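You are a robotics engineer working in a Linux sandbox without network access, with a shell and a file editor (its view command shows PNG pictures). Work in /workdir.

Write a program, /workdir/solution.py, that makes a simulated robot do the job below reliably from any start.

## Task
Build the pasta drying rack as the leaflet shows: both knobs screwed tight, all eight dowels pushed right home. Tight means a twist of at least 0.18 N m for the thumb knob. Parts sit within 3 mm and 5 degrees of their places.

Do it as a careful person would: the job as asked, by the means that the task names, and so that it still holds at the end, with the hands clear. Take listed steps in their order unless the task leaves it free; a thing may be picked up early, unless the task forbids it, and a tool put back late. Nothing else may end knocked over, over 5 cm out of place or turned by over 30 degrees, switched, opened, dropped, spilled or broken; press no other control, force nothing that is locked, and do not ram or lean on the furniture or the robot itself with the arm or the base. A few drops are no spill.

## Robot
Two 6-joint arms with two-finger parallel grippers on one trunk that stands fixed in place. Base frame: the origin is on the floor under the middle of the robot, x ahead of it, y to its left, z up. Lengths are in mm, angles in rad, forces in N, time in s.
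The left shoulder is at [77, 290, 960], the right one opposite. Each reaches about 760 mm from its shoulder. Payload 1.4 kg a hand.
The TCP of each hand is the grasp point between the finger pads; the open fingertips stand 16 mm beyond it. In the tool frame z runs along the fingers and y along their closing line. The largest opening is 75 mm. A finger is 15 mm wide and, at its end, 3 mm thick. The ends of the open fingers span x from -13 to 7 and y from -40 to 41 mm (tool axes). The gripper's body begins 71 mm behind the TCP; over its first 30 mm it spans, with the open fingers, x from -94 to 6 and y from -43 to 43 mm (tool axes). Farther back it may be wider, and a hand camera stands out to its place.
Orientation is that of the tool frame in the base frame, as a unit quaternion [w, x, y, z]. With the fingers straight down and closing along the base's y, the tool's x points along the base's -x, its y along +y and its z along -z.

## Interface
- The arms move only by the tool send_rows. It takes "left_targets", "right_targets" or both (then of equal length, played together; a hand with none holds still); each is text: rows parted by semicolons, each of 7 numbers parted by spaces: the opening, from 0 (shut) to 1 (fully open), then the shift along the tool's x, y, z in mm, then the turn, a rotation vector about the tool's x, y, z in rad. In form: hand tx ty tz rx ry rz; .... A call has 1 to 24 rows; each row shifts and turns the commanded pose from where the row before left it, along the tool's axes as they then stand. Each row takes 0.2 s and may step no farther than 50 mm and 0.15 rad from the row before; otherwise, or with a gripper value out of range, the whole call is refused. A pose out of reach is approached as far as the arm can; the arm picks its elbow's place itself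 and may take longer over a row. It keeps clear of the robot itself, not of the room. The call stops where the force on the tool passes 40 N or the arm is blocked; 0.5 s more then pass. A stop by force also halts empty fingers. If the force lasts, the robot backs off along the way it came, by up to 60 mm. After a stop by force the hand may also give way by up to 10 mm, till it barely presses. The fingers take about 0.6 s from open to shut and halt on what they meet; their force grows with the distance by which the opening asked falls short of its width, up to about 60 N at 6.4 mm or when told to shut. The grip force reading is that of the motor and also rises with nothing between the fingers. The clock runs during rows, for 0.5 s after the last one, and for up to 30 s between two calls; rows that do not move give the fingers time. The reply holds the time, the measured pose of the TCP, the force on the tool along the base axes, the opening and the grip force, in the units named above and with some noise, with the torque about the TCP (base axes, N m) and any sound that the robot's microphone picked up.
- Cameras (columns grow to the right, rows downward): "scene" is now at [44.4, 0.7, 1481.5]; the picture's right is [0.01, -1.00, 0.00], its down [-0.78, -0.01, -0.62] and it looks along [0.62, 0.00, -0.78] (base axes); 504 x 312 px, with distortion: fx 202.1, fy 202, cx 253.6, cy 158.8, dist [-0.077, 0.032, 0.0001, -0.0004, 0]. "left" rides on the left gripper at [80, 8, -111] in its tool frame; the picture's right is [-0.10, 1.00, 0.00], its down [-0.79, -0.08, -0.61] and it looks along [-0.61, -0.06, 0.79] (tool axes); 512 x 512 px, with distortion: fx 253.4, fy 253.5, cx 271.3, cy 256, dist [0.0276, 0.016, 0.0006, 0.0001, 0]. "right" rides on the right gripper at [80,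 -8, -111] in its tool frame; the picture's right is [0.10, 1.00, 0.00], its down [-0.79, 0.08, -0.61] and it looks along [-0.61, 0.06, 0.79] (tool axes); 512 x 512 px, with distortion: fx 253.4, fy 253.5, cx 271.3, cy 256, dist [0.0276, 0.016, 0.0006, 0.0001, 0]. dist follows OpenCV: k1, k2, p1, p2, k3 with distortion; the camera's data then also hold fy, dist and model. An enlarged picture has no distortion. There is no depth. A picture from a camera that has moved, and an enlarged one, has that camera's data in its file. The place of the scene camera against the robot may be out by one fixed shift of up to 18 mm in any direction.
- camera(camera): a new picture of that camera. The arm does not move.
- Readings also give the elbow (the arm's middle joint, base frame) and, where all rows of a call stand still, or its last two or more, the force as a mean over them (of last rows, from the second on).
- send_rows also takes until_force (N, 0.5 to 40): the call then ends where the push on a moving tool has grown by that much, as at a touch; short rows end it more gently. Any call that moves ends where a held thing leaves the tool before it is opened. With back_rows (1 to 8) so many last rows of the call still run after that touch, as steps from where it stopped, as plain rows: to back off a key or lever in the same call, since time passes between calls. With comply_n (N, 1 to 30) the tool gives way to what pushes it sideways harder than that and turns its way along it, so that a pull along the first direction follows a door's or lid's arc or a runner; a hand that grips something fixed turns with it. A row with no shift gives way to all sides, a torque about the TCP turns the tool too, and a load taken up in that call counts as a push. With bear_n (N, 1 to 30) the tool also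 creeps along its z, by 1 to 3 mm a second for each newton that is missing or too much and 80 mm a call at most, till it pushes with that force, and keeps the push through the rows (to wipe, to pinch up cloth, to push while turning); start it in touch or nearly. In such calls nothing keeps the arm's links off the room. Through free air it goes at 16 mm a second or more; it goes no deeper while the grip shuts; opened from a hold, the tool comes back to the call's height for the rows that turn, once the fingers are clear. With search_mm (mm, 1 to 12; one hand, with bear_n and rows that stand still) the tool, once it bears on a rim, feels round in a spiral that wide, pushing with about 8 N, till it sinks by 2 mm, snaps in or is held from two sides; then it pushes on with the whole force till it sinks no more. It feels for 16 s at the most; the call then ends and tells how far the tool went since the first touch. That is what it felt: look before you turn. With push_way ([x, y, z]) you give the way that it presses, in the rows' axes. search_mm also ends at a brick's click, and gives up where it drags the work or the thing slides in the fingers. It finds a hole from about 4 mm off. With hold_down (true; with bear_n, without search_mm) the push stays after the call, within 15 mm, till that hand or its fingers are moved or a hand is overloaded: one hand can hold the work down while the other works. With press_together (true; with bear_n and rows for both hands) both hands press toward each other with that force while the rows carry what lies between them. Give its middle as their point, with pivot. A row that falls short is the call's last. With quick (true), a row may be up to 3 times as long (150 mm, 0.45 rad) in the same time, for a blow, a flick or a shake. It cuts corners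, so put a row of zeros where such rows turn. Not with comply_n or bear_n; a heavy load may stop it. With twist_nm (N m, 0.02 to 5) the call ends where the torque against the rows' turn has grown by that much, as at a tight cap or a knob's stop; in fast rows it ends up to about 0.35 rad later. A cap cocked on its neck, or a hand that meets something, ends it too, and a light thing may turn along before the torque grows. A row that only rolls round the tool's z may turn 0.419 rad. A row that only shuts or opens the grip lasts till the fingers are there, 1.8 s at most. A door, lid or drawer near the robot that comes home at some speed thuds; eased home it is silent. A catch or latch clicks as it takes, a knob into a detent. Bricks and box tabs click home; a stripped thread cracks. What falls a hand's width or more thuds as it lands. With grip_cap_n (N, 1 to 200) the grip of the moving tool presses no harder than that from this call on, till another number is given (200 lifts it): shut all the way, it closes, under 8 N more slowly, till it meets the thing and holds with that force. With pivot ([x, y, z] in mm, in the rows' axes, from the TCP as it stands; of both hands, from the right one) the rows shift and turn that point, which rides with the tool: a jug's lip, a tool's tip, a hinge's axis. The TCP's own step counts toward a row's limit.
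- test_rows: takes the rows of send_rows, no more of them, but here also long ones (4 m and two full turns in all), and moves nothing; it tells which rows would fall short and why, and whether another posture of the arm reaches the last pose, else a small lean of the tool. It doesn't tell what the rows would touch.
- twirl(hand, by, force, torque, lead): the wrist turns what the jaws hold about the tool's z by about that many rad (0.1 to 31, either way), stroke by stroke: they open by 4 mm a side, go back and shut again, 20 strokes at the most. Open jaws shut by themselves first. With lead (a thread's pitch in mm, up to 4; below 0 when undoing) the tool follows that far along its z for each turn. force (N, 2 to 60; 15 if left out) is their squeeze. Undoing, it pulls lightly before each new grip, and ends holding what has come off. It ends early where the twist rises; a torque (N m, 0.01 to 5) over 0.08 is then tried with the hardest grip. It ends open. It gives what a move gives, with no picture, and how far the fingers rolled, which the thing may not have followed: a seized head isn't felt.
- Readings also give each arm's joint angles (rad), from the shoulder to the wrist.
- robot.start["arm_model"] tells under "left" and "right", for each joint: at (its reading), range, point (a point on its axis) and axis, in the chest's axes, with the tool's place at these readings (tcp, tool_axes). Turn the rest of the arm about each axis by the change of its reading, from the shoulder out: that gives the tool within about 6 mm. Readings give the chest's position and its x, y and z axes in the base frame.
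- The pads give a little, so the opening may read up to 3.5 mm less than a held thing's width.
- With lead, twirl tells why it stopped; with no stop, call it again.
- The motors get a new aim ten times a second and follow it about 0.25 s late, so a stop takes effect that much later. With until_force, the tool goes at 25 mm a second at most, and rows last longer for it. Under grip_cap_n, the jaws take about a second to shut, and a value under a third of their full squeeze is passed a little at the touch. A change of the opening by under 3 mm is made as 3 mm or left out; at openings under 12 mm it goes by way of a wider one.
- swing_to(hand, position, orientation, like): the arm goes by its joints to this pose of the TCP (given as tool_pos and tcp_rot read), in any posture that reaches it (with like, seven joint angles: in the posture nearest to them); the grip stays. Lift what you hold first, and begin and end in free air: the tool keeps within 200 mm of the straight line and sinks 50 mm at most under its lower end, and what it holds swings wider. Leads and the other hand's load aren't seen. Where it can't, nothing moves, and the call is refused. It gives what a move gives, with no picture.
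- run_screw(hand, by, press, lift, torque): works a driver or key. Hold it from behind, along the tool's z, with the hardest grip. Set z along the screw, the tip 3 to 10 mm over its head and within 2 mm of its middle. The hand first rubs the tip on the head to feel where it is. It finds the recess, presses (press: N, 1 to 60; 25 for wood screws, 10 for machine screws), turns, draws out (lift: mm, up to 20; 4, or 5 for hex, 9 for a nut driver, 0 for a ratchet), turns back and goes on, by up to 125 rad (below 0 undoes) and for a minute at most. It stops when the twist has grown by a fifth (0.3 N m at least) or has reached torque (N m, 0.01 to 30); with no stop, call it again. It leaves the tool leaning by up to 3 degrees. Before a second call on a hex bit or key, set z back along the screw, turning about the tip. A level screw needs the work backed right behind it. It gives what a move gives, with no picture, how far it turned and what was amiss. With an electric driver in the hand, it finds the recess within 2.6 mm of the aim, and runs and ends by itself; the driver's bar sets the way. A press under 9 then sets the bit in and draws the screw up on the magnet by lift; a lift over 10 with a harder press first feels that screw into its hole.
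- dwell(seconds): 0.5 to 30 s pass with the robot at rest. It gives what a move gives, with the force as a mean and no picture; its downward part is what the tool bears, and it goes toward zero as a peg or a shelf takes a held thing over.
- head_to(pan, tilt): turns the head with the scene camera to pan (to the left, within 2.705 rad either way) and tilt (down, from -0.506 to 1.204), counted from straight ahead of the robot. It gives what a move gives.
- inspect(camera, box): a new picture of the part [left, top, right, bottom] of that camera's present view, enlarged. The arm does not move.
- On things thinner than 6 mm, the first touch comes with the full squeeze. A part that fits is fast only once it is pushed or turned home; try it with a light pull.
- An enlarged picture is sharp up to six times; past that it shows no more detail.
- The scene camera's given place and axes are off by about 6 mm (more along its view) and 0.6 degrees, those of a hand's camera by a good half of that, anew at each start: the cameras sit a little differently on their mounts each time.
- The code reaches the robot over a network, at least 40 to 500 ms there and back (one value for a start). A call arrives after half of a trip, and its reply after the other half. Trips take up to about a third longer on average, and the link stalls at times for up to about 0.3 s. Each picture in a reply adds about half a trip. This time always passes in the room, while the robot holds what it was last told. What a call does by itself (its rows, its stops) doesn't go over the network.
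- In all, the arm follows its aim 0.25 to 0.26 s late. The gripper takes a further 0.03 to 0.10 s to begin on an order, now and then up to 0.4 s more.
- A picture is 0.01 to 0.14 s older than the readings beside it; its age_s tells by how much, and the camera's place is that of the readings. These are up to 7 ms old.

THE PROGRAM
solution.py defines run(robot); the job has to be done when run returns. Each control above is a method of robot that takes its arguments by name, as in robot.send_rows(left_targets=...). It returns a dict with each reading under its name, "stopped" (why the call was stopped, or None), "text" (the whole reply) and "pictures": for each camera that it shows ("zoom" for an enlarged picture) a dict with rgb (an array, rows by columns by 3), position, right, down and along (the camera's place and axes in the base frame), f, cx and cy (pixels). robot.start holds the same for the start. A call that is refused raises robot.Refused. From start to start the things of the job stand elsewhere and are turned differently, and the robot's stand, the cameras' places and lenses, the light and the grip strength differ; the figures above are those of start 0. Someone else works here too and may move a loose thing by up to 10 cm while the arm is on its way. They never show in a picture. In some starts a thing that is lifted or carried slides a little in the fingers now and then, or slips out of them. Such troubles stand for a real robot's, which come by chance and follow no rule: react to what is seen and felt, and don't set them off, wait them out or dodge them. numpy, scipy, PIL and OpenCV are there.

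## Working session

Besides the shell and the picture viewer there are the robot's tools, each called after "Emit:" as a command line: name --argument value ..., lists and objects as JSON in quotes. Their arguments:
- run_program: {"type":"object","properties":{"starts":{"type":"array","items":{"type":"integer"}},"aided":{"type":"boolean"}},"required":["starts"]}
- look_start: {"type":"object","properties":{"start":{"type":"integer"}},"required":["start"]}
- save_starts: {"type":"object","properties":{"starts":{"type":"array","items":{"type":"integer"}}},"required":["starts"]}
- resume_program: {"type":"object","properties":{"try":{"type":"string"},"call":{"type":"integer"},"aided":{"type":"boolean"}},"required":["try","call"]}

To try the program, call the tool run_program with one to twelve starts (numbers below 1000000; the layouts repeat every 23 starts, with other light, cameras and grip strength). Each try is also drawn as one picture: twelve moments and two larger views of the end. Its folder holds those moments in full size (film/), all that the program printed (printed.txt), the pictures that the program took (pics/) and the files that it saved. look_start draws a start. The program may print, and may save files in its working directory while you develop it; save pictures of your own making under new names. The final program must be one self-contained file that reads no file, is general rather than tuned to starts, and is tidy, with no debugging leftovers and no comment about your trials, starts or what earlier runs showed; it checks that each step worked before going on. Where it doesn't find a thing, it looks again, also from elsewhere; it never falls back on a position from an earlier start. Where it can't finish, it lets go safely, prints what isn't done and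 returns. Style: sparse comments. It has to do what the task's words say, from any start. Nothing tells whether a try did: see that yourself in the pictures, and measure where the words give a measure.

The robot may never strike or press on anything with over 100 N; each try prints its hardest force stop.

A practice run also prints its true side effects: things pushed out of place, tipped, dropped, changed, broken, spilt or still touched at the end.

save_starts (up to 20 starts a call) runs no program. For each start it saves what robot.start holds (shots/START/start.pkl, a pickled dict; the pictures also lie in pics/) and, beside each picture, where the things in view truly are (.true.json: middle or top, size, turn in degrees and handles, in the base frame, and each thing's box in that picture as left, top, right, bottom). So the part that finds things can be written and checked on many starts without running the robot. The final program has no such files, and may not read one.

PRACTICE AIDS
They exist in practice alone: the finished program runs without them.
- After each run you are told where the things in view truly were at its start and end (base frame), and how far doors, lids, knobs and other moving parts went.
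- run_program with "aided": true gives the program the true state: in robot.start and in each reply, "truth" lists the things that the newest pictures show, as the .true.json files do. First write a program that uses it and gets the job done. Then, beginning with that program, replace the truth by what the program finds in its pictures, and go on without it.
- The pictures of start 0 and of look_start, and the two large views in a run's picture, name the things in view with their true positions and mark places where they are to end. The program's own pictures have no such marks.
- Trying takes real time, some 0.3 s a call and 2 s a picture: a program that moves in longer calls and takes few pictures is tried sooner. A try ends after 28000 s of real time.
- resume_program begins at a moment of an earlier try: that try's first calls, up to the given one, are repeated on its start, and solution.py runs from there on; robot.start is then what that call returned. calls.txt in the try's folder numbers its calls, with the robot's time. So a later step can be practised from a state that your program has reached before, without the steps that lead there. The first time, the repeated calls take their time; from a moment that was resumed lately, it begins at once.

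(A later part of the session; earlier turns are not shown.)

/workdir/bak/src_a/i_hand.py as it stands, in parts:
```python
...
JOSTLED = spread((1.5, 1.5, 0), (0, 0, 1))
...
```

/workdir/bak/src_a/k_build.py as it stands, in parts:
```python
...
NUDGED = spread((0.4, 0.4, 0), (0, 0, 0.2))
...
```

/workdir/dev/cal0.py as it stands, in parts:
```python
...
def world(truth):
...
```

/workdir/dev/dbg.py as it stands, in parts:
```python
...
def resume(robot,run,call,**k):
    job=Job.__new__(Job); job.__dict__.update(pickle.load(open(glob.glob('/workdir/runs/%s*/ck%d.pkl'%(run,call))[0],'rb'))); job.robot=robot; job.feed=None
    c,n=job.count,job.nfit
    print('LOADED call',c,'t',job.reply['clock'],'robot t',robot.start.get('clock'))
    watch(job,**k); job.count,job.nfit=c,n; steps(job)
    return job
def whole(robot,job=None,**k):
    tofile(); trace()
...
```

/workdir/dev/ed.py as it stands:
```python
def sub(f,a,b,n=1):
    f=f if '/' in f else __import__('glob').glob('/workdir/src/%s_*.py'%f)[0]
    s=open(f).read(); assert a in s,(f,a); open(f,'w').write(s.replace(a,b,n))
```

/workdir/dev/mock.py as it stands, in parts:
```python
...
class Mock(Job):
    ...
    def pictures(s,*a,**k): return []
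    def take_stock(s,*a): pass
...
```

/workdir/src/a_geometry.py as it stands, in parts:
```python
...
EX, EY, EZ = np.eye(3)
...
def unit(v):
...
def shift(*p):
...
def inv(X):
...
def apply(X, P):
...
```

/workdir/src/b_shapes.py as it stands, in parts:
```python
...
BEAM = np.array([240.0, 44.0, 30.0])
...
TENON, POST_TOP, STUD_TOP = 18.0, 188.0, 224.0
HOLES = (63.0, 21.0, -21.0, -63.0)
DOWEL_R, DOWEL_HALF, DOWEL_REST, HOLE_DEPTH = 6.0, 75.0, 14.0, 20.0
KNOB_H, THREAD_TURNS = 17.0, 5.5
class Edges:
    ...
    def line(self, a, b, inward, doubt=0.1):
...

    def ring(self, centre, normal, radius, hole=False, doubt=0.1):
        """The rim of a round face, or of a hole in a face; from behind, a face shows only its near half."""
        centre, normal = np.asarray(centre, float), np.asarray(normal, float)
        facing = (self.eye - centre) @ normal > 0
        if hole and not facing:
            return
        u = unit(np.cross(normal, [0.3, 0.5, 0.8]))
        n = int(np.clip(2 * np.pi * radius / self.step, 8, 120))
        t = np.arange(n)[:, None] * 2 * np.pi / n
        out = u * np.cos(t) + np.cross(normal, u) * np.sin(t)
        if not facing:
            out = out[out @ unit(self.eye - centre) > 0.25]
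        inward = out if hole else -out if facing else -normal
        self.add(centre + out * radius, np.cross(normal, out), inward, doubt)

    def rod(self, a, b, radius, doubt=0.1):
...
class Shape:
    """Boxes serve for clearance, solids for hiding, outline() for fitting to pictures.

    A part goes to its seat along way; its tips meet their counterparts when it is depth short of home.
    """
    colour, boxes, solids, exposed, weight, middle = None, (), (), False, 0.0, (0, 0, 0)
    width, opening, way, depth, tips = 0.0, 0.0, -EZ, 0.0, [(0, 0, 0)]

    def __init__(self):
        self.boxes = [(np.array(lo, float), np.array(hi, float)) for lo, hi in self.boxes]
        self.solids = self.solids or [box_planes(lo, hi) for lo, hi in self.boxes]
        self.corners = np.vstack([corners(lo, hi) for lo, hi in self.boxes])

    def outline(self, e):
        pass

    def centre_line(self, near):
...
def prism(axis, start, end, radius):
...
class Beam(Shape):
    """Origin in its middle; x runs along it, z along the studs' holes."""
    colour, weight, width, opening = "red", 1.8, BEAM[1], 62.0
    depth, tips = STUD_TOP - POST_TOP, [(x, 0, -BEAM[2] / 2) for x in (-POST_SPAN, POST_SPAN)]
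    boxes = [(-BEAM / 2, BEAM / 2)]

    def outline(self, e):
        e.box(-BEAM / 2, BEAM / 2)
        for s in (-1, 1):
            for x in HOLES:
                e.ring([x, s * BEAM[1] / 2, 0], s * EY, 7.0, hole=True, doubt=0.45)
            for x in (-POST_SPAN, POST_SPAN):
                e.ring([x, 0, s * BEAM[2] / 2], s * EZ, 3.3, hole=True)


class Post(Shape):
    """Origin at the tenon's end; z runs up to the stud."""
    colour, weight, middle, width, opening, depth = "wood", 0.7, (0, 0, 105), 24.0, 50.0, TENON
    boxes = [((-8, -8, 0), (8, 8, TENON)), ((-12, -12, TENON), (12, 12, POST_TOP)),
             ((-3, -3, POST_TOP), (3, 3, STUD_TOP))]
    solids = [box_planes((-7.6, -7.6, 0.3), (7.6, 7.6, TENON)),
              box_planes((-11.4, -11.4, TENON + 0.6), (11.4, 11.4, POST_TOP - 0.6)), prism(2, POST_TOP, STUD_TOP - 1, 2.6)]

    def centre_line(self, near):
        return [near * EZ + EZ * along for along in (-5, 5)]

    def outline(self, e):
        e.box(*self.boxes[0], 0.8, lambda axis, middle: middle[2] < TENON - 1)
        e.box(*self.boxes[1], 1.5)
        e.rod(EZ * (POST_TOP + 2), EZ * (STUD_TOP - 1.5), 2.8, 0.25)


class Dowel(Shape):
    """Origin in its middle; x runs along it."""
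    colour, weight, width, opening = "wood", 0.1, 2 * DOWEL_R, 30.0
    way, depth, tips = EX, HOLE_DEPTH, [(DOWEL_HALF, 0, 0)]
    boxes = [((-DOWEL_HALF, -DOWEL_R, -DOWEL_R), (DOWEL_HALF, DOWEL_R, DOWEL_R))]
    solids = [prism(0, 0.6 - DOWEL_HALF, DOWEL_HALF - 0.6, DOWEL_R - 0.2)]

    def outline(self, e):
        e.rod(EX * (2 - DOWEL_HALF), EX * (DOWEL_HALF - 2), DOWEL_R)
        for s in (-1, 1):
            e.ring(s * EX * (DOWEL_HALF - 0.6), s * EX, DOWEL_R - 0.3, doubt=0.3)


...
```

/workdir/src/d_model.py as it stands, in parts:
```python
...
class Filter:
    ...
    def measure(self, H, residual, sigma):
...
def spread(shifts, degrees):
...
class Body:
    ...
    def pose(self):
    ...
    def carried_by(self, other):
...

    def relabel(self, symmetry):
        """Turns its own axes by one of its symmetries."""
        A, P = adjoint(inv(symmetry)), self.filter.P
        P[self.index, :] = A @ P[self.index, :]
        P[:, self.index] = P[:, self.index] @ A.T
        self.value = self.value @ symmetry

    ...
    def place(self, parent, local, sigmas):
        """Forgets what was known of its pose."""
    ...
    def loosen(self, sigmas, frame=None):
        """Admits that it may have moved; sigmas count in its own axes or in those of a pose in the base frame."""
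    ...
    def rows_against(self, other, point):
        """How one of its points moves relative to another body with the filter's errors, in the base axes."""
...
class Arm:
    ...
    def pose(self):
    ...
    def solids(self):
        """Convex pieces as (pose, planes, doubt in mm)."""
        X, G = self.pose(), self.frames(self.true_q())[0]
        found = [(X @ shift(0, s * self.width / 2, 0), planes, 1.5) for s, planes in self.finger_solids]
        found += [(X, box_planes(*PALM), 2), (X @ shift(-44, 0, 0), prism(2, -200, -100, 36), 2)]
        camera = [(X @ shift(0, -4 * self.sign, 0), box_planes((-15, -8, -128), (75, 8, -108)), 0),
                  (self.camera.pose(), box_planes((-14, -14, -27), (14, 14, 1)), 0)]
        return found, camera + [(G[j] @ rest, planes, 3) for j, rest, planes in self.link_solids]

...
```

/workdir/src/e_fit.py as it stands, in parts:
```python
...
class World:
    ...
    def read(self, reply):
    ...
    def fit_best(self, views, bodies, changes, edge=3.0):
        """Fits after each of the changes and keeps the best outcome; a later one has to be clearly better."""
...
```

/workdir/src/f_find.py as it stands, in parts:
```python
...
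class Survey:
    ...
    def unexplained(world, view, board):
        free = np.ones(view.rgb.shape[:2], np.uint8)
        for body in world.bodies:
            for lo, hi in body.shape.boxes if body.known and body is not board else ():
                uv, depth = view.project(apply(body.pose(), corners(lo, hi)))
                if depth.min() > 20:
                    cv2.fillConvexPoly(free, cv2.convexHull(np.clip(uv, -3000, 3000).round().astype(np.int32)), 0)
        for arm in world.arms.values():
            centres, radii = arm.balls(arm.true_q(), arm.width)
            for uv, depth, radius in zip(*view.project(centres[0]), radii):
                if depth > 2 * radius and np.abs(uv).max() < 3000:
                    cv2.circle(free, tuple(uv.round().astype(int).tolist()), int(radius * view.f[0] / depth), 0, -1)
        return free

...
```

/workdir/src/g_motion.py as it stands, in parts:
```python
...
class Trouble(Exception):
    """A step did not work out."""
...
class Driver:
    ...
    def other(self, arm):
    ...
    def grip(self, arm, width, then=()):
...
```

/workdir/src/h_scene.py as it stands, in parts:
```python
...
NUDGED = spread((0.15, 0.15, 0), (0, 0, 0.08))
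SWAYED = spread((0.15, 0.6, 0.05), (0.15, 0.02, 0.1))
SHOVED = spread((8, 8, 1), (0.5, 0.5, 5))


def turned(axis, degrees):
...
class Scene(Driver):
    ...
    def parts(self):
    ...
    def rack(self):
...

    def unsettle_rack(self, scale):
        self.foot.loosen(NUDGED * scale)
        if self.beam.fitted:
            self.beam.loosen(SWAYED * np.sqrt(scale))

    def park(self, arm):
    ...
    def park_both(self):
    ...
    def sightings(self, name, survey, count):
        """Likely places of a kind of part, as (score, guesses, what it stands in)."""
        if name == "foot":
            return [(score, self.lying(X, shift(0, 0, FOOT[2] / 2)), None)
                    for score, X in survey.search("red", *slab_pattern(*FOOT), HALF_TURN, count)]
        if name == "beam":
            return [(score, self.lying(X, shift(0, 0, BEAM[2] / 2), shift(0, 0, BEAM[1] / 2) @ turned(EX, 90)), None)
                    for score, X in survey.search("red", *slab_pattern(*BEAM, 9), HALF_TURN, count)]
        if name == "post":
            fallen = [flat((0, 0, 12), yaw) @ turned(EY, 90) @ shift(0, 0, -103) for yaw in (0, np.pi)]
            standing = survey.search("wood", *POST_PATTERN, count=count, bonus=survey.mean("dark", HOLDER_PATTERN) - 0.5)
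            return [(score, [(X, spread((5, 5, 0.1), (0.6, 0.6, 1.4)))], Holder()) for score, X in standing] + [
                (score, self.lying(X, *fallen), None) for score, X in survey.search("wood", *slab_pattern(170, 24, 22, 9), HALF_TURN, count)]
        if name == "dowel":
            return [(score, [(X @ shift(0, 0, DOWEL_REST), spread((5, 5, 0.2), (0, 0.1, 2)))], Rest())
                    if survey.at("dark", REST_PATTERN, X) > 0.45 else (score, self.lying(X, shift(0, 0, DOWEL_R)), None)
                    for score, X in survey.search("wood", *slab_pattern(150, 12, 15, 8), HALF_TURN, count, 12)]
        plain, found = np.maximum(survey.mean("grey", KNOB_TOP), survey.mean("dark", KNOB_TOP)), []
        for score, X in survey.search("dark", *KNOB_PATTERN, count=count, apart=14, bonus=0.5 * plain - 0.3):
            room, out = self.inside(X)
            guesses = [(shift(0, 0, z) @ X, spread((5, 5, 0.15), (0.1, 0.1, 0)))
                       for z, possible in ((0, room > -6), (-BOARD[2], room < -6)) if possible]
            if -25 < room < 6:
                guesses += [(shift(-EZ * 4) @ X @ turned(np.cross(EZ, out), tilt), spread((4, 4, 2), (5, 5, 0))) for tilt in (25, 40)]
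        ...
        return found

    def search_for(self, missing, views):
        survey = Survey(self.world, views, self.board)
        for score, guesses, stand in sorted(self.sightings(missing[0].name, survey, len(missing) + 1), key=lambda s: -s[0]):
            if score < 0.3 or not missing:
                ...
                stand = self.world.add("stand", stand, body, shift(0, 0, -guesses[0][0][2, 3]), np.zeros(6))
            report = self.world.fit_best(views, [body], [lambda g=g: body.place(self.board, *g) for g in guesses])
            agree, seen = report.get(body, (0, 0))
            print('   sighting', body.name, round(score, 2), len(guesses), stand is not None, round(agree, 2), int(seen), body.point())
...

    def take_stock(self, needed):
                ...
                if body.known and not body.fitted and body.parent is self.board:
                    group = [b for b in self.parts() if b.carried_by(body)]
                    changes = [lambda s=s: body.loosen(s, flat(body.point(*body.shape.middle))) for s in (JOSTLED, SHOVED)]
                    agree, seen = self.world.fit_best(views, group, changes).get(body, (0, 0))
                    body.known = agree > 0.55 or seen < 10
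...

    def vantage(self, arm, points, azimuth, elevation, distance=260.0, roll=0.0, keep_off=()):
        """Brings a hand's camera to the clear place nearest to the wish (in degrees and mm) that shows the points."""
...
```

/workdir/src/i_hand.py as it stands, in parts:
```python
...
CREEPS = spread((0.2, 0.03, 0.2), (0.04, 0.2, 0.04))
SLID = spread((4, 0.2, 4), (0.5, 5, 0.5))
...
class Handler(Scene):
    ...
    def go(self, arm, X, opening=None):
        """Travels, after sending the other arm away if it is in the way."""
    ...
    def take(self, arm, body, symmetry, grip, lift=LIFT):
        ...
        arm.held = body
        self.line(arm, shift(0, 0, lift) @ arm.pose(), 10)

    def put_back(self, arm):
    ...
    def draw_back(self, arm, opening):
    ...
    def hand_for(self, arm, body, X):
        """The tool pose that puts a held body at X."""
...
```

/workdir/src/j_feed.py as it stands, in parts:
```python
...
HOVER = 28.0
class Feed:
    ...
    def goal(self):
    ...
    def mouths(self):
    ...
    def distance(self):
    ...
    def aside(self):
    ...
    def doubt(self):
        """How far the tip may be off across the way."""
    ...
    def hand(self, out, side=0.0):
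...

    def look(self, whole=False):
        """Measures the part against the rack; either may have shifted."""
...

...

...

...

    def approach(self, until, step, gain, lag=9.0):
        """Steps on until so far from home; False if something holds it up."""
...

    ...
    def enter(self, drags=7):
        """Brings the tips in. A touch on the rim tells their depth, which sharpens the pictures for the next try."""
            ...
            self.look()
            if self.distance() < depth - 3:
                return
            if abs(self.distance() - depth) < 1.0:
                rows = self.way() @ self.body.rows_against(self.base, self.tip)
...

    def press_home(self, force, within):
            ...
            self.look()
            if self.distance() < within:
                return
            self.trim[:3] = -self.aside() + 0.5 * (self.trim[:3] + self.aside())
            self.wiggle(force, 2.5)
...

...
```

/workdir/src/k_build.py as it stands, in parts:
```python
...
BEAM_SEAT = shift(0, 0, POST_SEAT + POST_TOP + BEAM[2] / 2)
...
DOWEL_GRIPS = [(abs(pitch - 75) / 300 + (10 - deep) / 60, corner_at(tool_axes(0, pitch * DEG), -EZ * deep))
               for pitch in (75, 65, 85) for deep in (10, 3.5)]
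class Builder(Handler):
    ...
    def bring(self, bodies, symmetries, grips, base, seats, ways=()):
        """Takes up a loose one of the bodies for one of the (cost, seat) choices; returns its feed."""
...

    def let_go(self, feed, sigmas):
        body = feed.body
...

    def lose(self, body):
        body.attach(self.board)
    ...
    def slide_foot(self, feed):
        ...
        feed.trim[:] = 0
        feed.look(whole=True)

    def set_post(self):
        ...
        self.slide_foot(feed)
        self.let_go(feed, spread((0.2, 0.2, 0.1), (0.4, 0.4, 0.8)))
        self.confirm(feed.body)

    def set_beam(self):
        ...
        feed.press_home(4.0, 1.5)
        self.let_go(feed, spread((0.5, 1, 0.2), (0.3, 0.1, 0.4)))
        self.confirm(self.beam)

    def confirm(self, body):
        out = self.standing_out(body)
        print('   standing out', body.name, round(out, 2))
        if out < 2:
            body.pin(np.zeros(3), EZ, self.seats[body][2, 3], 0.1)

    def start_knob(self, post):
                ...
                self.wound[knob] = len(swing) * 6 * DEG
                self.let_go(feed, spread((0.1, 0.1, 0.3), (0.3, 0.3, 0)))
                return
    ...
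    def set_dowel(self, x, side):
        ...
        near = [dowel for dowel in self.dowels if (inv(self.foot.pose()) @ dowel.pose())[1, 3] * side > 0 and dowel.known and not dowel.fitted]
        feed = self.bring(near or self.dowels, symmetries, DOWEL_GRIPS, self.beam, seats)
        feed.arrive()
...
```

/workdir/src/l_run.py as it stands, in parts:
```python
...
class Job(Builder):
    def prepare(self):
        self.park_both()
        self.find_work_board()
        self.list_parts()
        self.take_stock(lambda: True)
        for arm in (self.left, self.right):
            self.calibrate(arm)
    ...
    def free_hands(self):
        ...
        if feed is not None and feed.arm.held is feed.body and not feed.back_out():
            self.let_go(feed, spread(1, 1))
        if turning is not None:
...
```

View /workdir/pics/m.png

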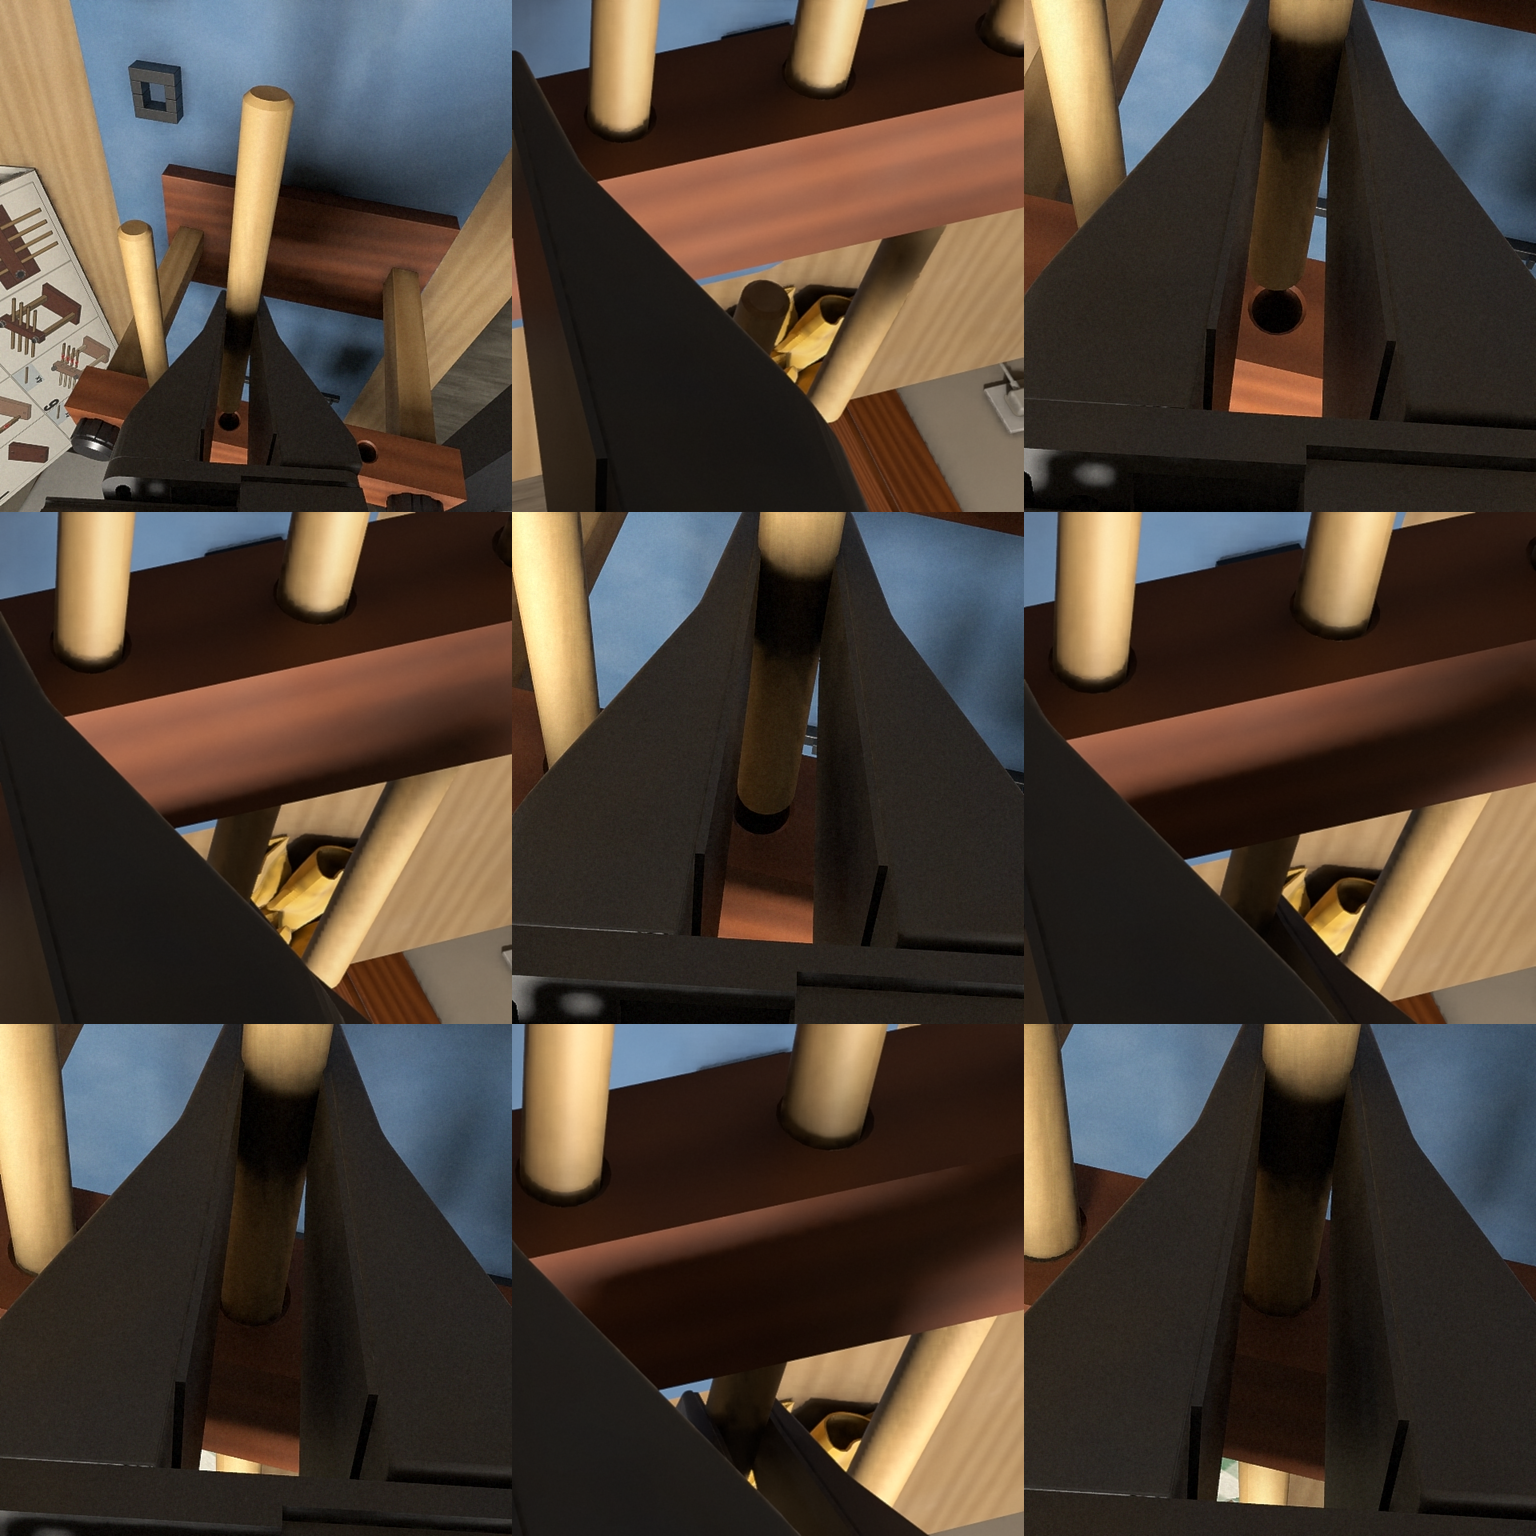

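```bash
cd /workdir; cat > /tmp/e.py <<'EOF'
from ed import sub
# shapes
sub('b','''    A part goes to its seat along way; its tips meet their counterparts when it is depth short of home.
    """''','''    A part goes to its seat along way; its tips meet their counterparts when it is depth short of home.
    There it keeps some play (mm and degrees) about its pivot.
    """''')
sub('b','''    width, opening, way, depth, tips = 0.0, 0.0, -EZ, 0.0, [(0, 0, 0)]
''','''    width, opening, way, depth, tips = 0.0, 0.0, -EZ, 0.0, [(0, 0, 0)]
    pivot, play = (0, 0, 0), ((0.1, 0.1, 0.3), (0.3, 0.3, 0))
''')
sub('b','''    boxes = [(-BEAM / 2, BEAM / 2)]
''','''    pivot, play = (0, 0, TENON - POST_TOP - BEAM[2] / 2), ((0.3, 0.3, 0.15), (0.25, 0.05, 0.3))
    boxes = [(-BEAM / 2, BEAM / 2)]
''')
sub('b','''    boxes = [((-8, -8, 0), (8, 8, TENON)),''','''    pivot, play = (0, 0, TENON), ((0.2, 0.2, 0.1), (0.15, 0.15, 0.8))
    boxes = [((-8, -8, 0), (8, 8, TENON)),''')
sub('b','''    boxes = [((-DOWEL_HALF, -DOWEL_R, -DOWEL_R), (DOWEL_HALF, DOWEL_R, DOWEL_R))]
    solids = [prism(0, 0.6 - DOWEL_HALF, DOWEL_HALF - 0.6, DOWEL_R - 0.2)]

    def outline(self, e):
        e.rod(EX * (2 - DOWEL_HALF), EX * (DOWEL_HALF - 2), DOWEL_R)
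        for s in (-1, 1):
            e.ring(s * EX * (DOWEL_HALF - 0.6), s * EX, DOWEL_R - 0.3, doubt=0.3)
''','''    pivot, play = (DOWEL_HALF - HOLE_DEPTH / 2, 0, 0), ((0.3, 0.2, 0.2), (0, 1.8, 1.8))
    boxes = [((-DOWEL_HALF, -DOWEL_R, -DOWEL_R), (DOWEL_HALF, DOWEL_R, DOWEL_R))]
    solids = [prism(0, CHAMFER - DOWEL_HALF, DOWEL_HALF - CHAMFER, DOWEL_R - 0.2)]

    def outline(self, e):
        e.rod(EX * (2 - DOWEL_HALF), EX * (DOWEL_HALF - 2), DOWEL_R)
        for s in (-1, 1):
            facing = unit(e.eye - s * EX * DOWEL_HALF)[0] * s
            if facing > -0.7:
                e.ring(s * EX * DOWEL_HALF, s * EX, DOWEL_R - CHAMFER, doubt=0.15, far_side=facing > 0)
            else:
                e.ring(s * EX * (DOWEL_HALF - CHAMFER), s * EX, DOWEL_R, doubt=0.15)
''')
sub('b','''DOWEL_R, DOWEL_HALF, DOWEL_REST, HOLE_DEPTH = 6.0, 75.0, 14.0, 20.0''','''DOWEL_R, DOWEL_HALF, DOWEL_REST, HOLE_DEPTH, CHAMFER = 6.0, 75.0, 14.0, 20.0, 1.5''')
sub('b','''    def ring(self, centre, normal, radius, hole=False, doubt=0.1):''','''    def ring(self, centre, normal, radius, hole=False, doubt=0.1, far_side=False):''')
sub('b','''        if not facing:
            out = out[out @ unit(self.eye - centre) > 0.25]
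''','''        if far_side or not facing:
            toward = unit(np.cross(normal, np.cross(self.eye - centre, normal)))
            out = out[out @ toward * (-1 if facing else 1) > 0.25]
''')
# own fingers hide little of what they hold
sub('d','''        found = [(X @ shift(0, s * self.width / 2, 0), planes, 1.5) for s, planes in self.finger_solids]''',
'''        half = self.width / 2 if self.held is None else self.held.shape.width / 2 + 1.2
        found = [(X @ shift(0, s * half, 0), planes, 1.5) for s, planes in self.finger_solids]''')
# scene
sub('h','''SWAYED = spread((0.15, 0.6, 0.05), (0.15, 0.02, 0.1))
''','')
sub('h','''    def unsettle_rack(self, scale):
        self.foot.loosen(NUDGED * scale)
        if self.beam.fitted:
            self.beam.loosen(SWAYED * np.sqrt(scale))
''','''    def frame(self):
        return [body for body in self.rack() if body not in self.dowels]

    def wobble(self, body, scale):
        body.loosen(spread(*body.shape.play) * scale, body.pose() @ shift(body.shape.pivot))

    def seat(self, body, parent, out=0.0):
        """Takes a part to be so far short of its seat, within its play."""
        body.place(parent, self.seats[body] @ shift(-body.shape.way * out), np.zeros(6))
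        self.wobble(body, 1)

    def reseat(self):
        """Forgets the errors that the fitted parts have gathered against each other."""
        for body in self.rack():
            if body.fitted and body not in self.knobs:
                self.seat(body, body.parent)

    def find_rack(self, views, without=None, scales=(1, 10)):
        """Fits the rack's frame, which may have been shifted or swayed."""
        def admit(scale):
            self.foot.loosen(NUDGED * scale)
            if self.beam.fitted and self.beam is not without:
                self.wobble(self.beam, 0.6 * np.sqrt(scale))

        bodies = [body for body in self.frame() if not body.carried_by(without or self.world.head)]
        return self.world.fit_best(views, bodies, [lambda s=s: admit(s) for s in scales])
''')
sub('h','''if survey.at("dark", REST_PATTERN, X) > 0.45 else''','''if max(survey.at(colour, REST_PATTERN, X) for colour in ("dark", "grey")) > 0.4 else''')
sub('h','''            report = self.world.fit_best(views, [body], [lambda g=g: body.place(self.board, *g) for g in guesses])
''','''            group = self.frame() if body is self.foot else [body]
            report = self.world.fit_best(views, group, [lambda g=g: body.place(self.board, *g) for g in guesses])
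''')
sub('h','len(missing) + 1), key','len(missing) + 2), key')
sub('h','''                    group = [b for b in self.parts() if b.carried_by(body)]
''','''                    group = self.frame() if body is self.foot else [body]
''')
sub('f','''if body.known and body is not board else ():''','''if body.is_known() and body is not board else ():''')
sub('d','''    def relabel(self, symmetry):''','''    def is_known(self):
        return self.known and (not isinstance(self.parent, Body) or self.parent.is_known())

    def relabel(self, symmetry):''')
sub('i','''for s in (JOSTLED, SHOVED)]
        agree, seen = self.world.fit_best(views, None, changes).get(body, (0, 0))''','''for s in (JOSTLED, SHOVED, RAISED)]
        bodies = [b for b in self.world.bodies if b is body or not (b.fitted and b in self.dowels)]
        agree, seen = self.world.fit_best(views, bodies, changes).get(body, (0, 0))''')
sub('h','''SHOVED = spread((8, 8, 1), (0.5, 0.5, 5))
''','''SHOVED = spread((8, 8, 1), (0.5, 0.5, 5))
RAISED = spread(6, 2)
''')
sub('i','''        self.line(arm, shift(0, 0, lift) @ arm.pose(), 10)
''','''        if lift:
            self.line(arm, shift(0, 0, lift) @ arm.pose(), 10)
''')
# feed
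s=open('/workdir/src/j_feed.py').read()
a=s.index('    def look(self, whole=False):'); b=s.index('    def approach(self')
s=s[:a]+'''    def look(self, wide=False):
        """Measures the part against the rack; either may have shifted."""
        job, body = self.job, self.body
        hands = [self.arm.camera, job.other(self.arm).camera]
        views = job.pictures(np.vstack([apply(body.pose(), self.shape.corners), self.mouths()]),
                             [job.world.head] + hands[:1 + wide], 20)
        for mouth, tip in zip(self.mouths(), apply(body.pose(), self.shape.tips)) if not wide else ():
            views += job.pictures([mouth + self.way() * 25, tip - self.way() * 40], hands, 30)
        if job.find_rack(views, scales=(1, 10, 40)).get(self.base, (0, 0))[0] < 0.5:
            raise Trouble(f"the {self.base.name} is not where it should be")
        slides = [lambda s=s: body.loosen(s, self.arm.pose()) for s in (CREEPS, SLID, SLID * 3)[:2 + wide]]
        if job.world.fit_best(views, [body], slides).get(body, (0, 0))[0] < 0.5:
            raise Trouble(f"the {body.name} is not where it should be")

    def is_in(self):
        """Whether the tips are in; if so, that tells where they are."""
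        if self.distance() > self.shape.depth - 3 or np.linalg.norm(self.aside()) > 3:
            return False
        across = np.eye(3) - np.outer(self.way(), self.way())
        self.body.filter.measure(across @ self.body.rows_against(self.base, self.tip), self.aside(), 0.4)
        return True

    def arrive(self, *wishes):
        """Brings the part before its seat and has the other hand's camera look on from each wish in turn."""
        job, watcher = self.job, self.job.other(self.arm)
        self.out = self.shape.depth + HOVER
        job.go(self.arm, self.hand(self.out))
        busy = [job.hand_for(self.arm, self.body, self.goal() @ X) for X in self.ways]
        for number, wish in enumerate(wishes or [None]):
            if wish:
                job.vantage(watcher, self.mouths(), watcher.sign * wish[0], *wish[1:], keep_off=busy)
            if number == 0:
                self.look(wide=True)
            self.look()
            if self.doubt() < 0.3:
                break

'''+s[b:]
s=s.replace('''            if self.distance() < depth - 3:
                return
''','''            if self.is_in():
                return
''')
s=s.replace('''            if self.distance() < within:
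                return
''','''            if not self.is_in():
                break
            if self.distance() < within:
                return
''')
open('/workdir/src/j_feed.py','w').write(s)
# build
sub('k','feed.look(whole=True)','feed.look(wide=True)')
s=open('/workdir/src/k_build.py').read()
a=s.index('    def let_go(self'); b=s.index('    def lose(self')
s=s[:a]+'''    def let_go(self, feed):
        body, out = feed.body, max(feed.distance(), 0)
        self.feed = feed.arm.held = None
        self.grip(feed.arm, body.shape.opening)
        body.fitted, self.seats[body] = True, feed.seat
        self.seat(body, feed.base, out * (out > 2))
        self.draw_back(feed.arm, body.shape.opening)

    def standing_out(self, body, views=None):
        """Measures how far a fitted part is from home."""
        way = body.shape.way
        if views is None:
            views = self.pictures(apply(body.pose(), body.shape.corners), None, 30)
            self.find_rack(views, body)

        def guess(out):
            self.seat(body, body.parent, out)
            body.loosen(spread(np.abs(way) * 1.2, 0))

        if self.world.fit_best(views, [body], [lambda out=out: guess(out) for out in range(0, 16, 3)], 1.0).get(body, (0, 0))[0] < 0.5:
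            self.lose(body)
        out = -(apply(inv(self.seats[body]) @ body.value, body.shape.pivot) - body.shape.pivot) @ way
        print('   standing out', body.name, round(out, 2))
        return out

'''+s[b:]
s=s.replace('''        self.let_go(feed, spread((0.2, 0.2, 0.1), (0.4, 0.4, 0.8)))
        self.confirm(feed.body)
''','''        self.let_go(feed)
        self.confirm(feed.body)
''')
s=s.replace('''        self.let_go(feed, spread((0.5, 1, 0.2), (0.3, 0.1, 0.4)))
        self.confirm(self.beam)

    def confirm(self, body):
        out = self.standing_out(body)
        print('   standing out', body.name, round(out, 2))
        if out < 2:
            body.pin(np.zeros(3), EZ, self.seats[body][2, 3], 0.1)
''','''        self.let_go(feed)
        self.confirm(self.beam)
        for post in self.posts:
            self.seats[post] = inv(BEAM_SEAT) @ self.seats[post]
            self.seat(post, self.beam)

    def confirm(self, body):
        if self.standing_out(body) < 2:
            body.pin(np.zeros(3), EZ, self.seats[body][2, 3], 0.1)
''')
s=s.replace('self.let_go(feed, spread((0.1, 0.1, 0.3), (0.3, 0.3, 0)))','self.let_go(feed)')
s=s.replace('''        self.seat(body, feed.base, out * (out > 2))''','''        self.seat(body, feed.base, out * (out > 2))''')
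a=s.index('        feed = self.bring(near or self.dowels')
s=s[:a]+'''        self.reseat()
        feed = self.bring(near or self.dowels, symmetries, DOWEL_GRIPS, self.beam, seats)
        self.park(self.other(feed.arm))
        feed.arrive()
        feed.enter(0)
        feed.press_home(0.5, 1.2)
        self.let_go(feed)
        self.standing_out(feed.body)
'''
open('/workdir/src/k_build.py','w').write(s)
sub('l','self.let_go(feed, spread(1, 1))','self.let_go(feed)')
sub('l','''        self.park_both()
        self.take_stock(lambda: all(body.known for body in self.parts()))

    def build''','''        self.park_both()
        self.reseat()
        self.take_stock(lambda: all(body.known for body in self.parts()))

    def build''')
sub('/workdir/dev/dbg.py',"job.robot=robot; job.feed=None\n","""job.robot=robot; job.feed=None
    for b in job.world.bodies:
        if b.shape is not None: b.shape=type(b.shape)()
    for p in job.posts:
        if job.beam.fitted and p.parent is job.foot: job.seats[p]=inv(BEAM_SEAT)@job.seats[p]; job.seat(p,job.beam)
""")
EOF
cd dev; python3 - < /tmp/e.py && timeout 550 python3 mock.py 7 2>&1 | tail -30; grep -n "toward" ../src/b_shapes.py
```

```text
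== 7 foot [420.  28. 762.] 0 calls 593 rows 2515 7s
   turned 66
   swing left 45.0 18.0 -78.0
   turned 66
   swing right 40.0 99.0 3.0
67:            toward = unit(np.cross(normal, np.cross(self.eye - centre, normal)))
68:            out = out[out @ toward * (-1 if facing else 1) > 0.25]
```

```bash
cd /workdir; cat > /tmp/e.py <<'EOF'
from ed import sub
sub('b','''            if facing > -0.7:
                e.ring(s * EX * DOWEL_HALF, s * EX, DOWEL_R - CHAMFER, doubt=0.15, far_side=facing > 0)
            else:
                e.ring(s * EX * (DOWEL_HALF - CHAMFER), s * EX, DOWEL_R, doubt=0.15)
''','''            back = CHAMFER * (abs(facing) > 0.7)
            e.ring(s * EX * (DOWEL_HALF - back), s * EX, DOWEL_R - CHAMFER + back, doubt=0.15, far_side=facing > 0)
''')
sub('b','self.step, 8, 120))','self.step, 12, 120))')
EOF
cd dev; python3 - < /tmp/e.py; free -m; du -sh /workdir/runs; df -h /workdir | tail -1
```

```text
               total        used        free      shared  buff/cache   available
Mem:            3984         368        3468          13         393        3616
Swap:              0           0           0
2.3G	/workdir/runs
/dev/vda        252G  3.7G   78G   5% /
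```

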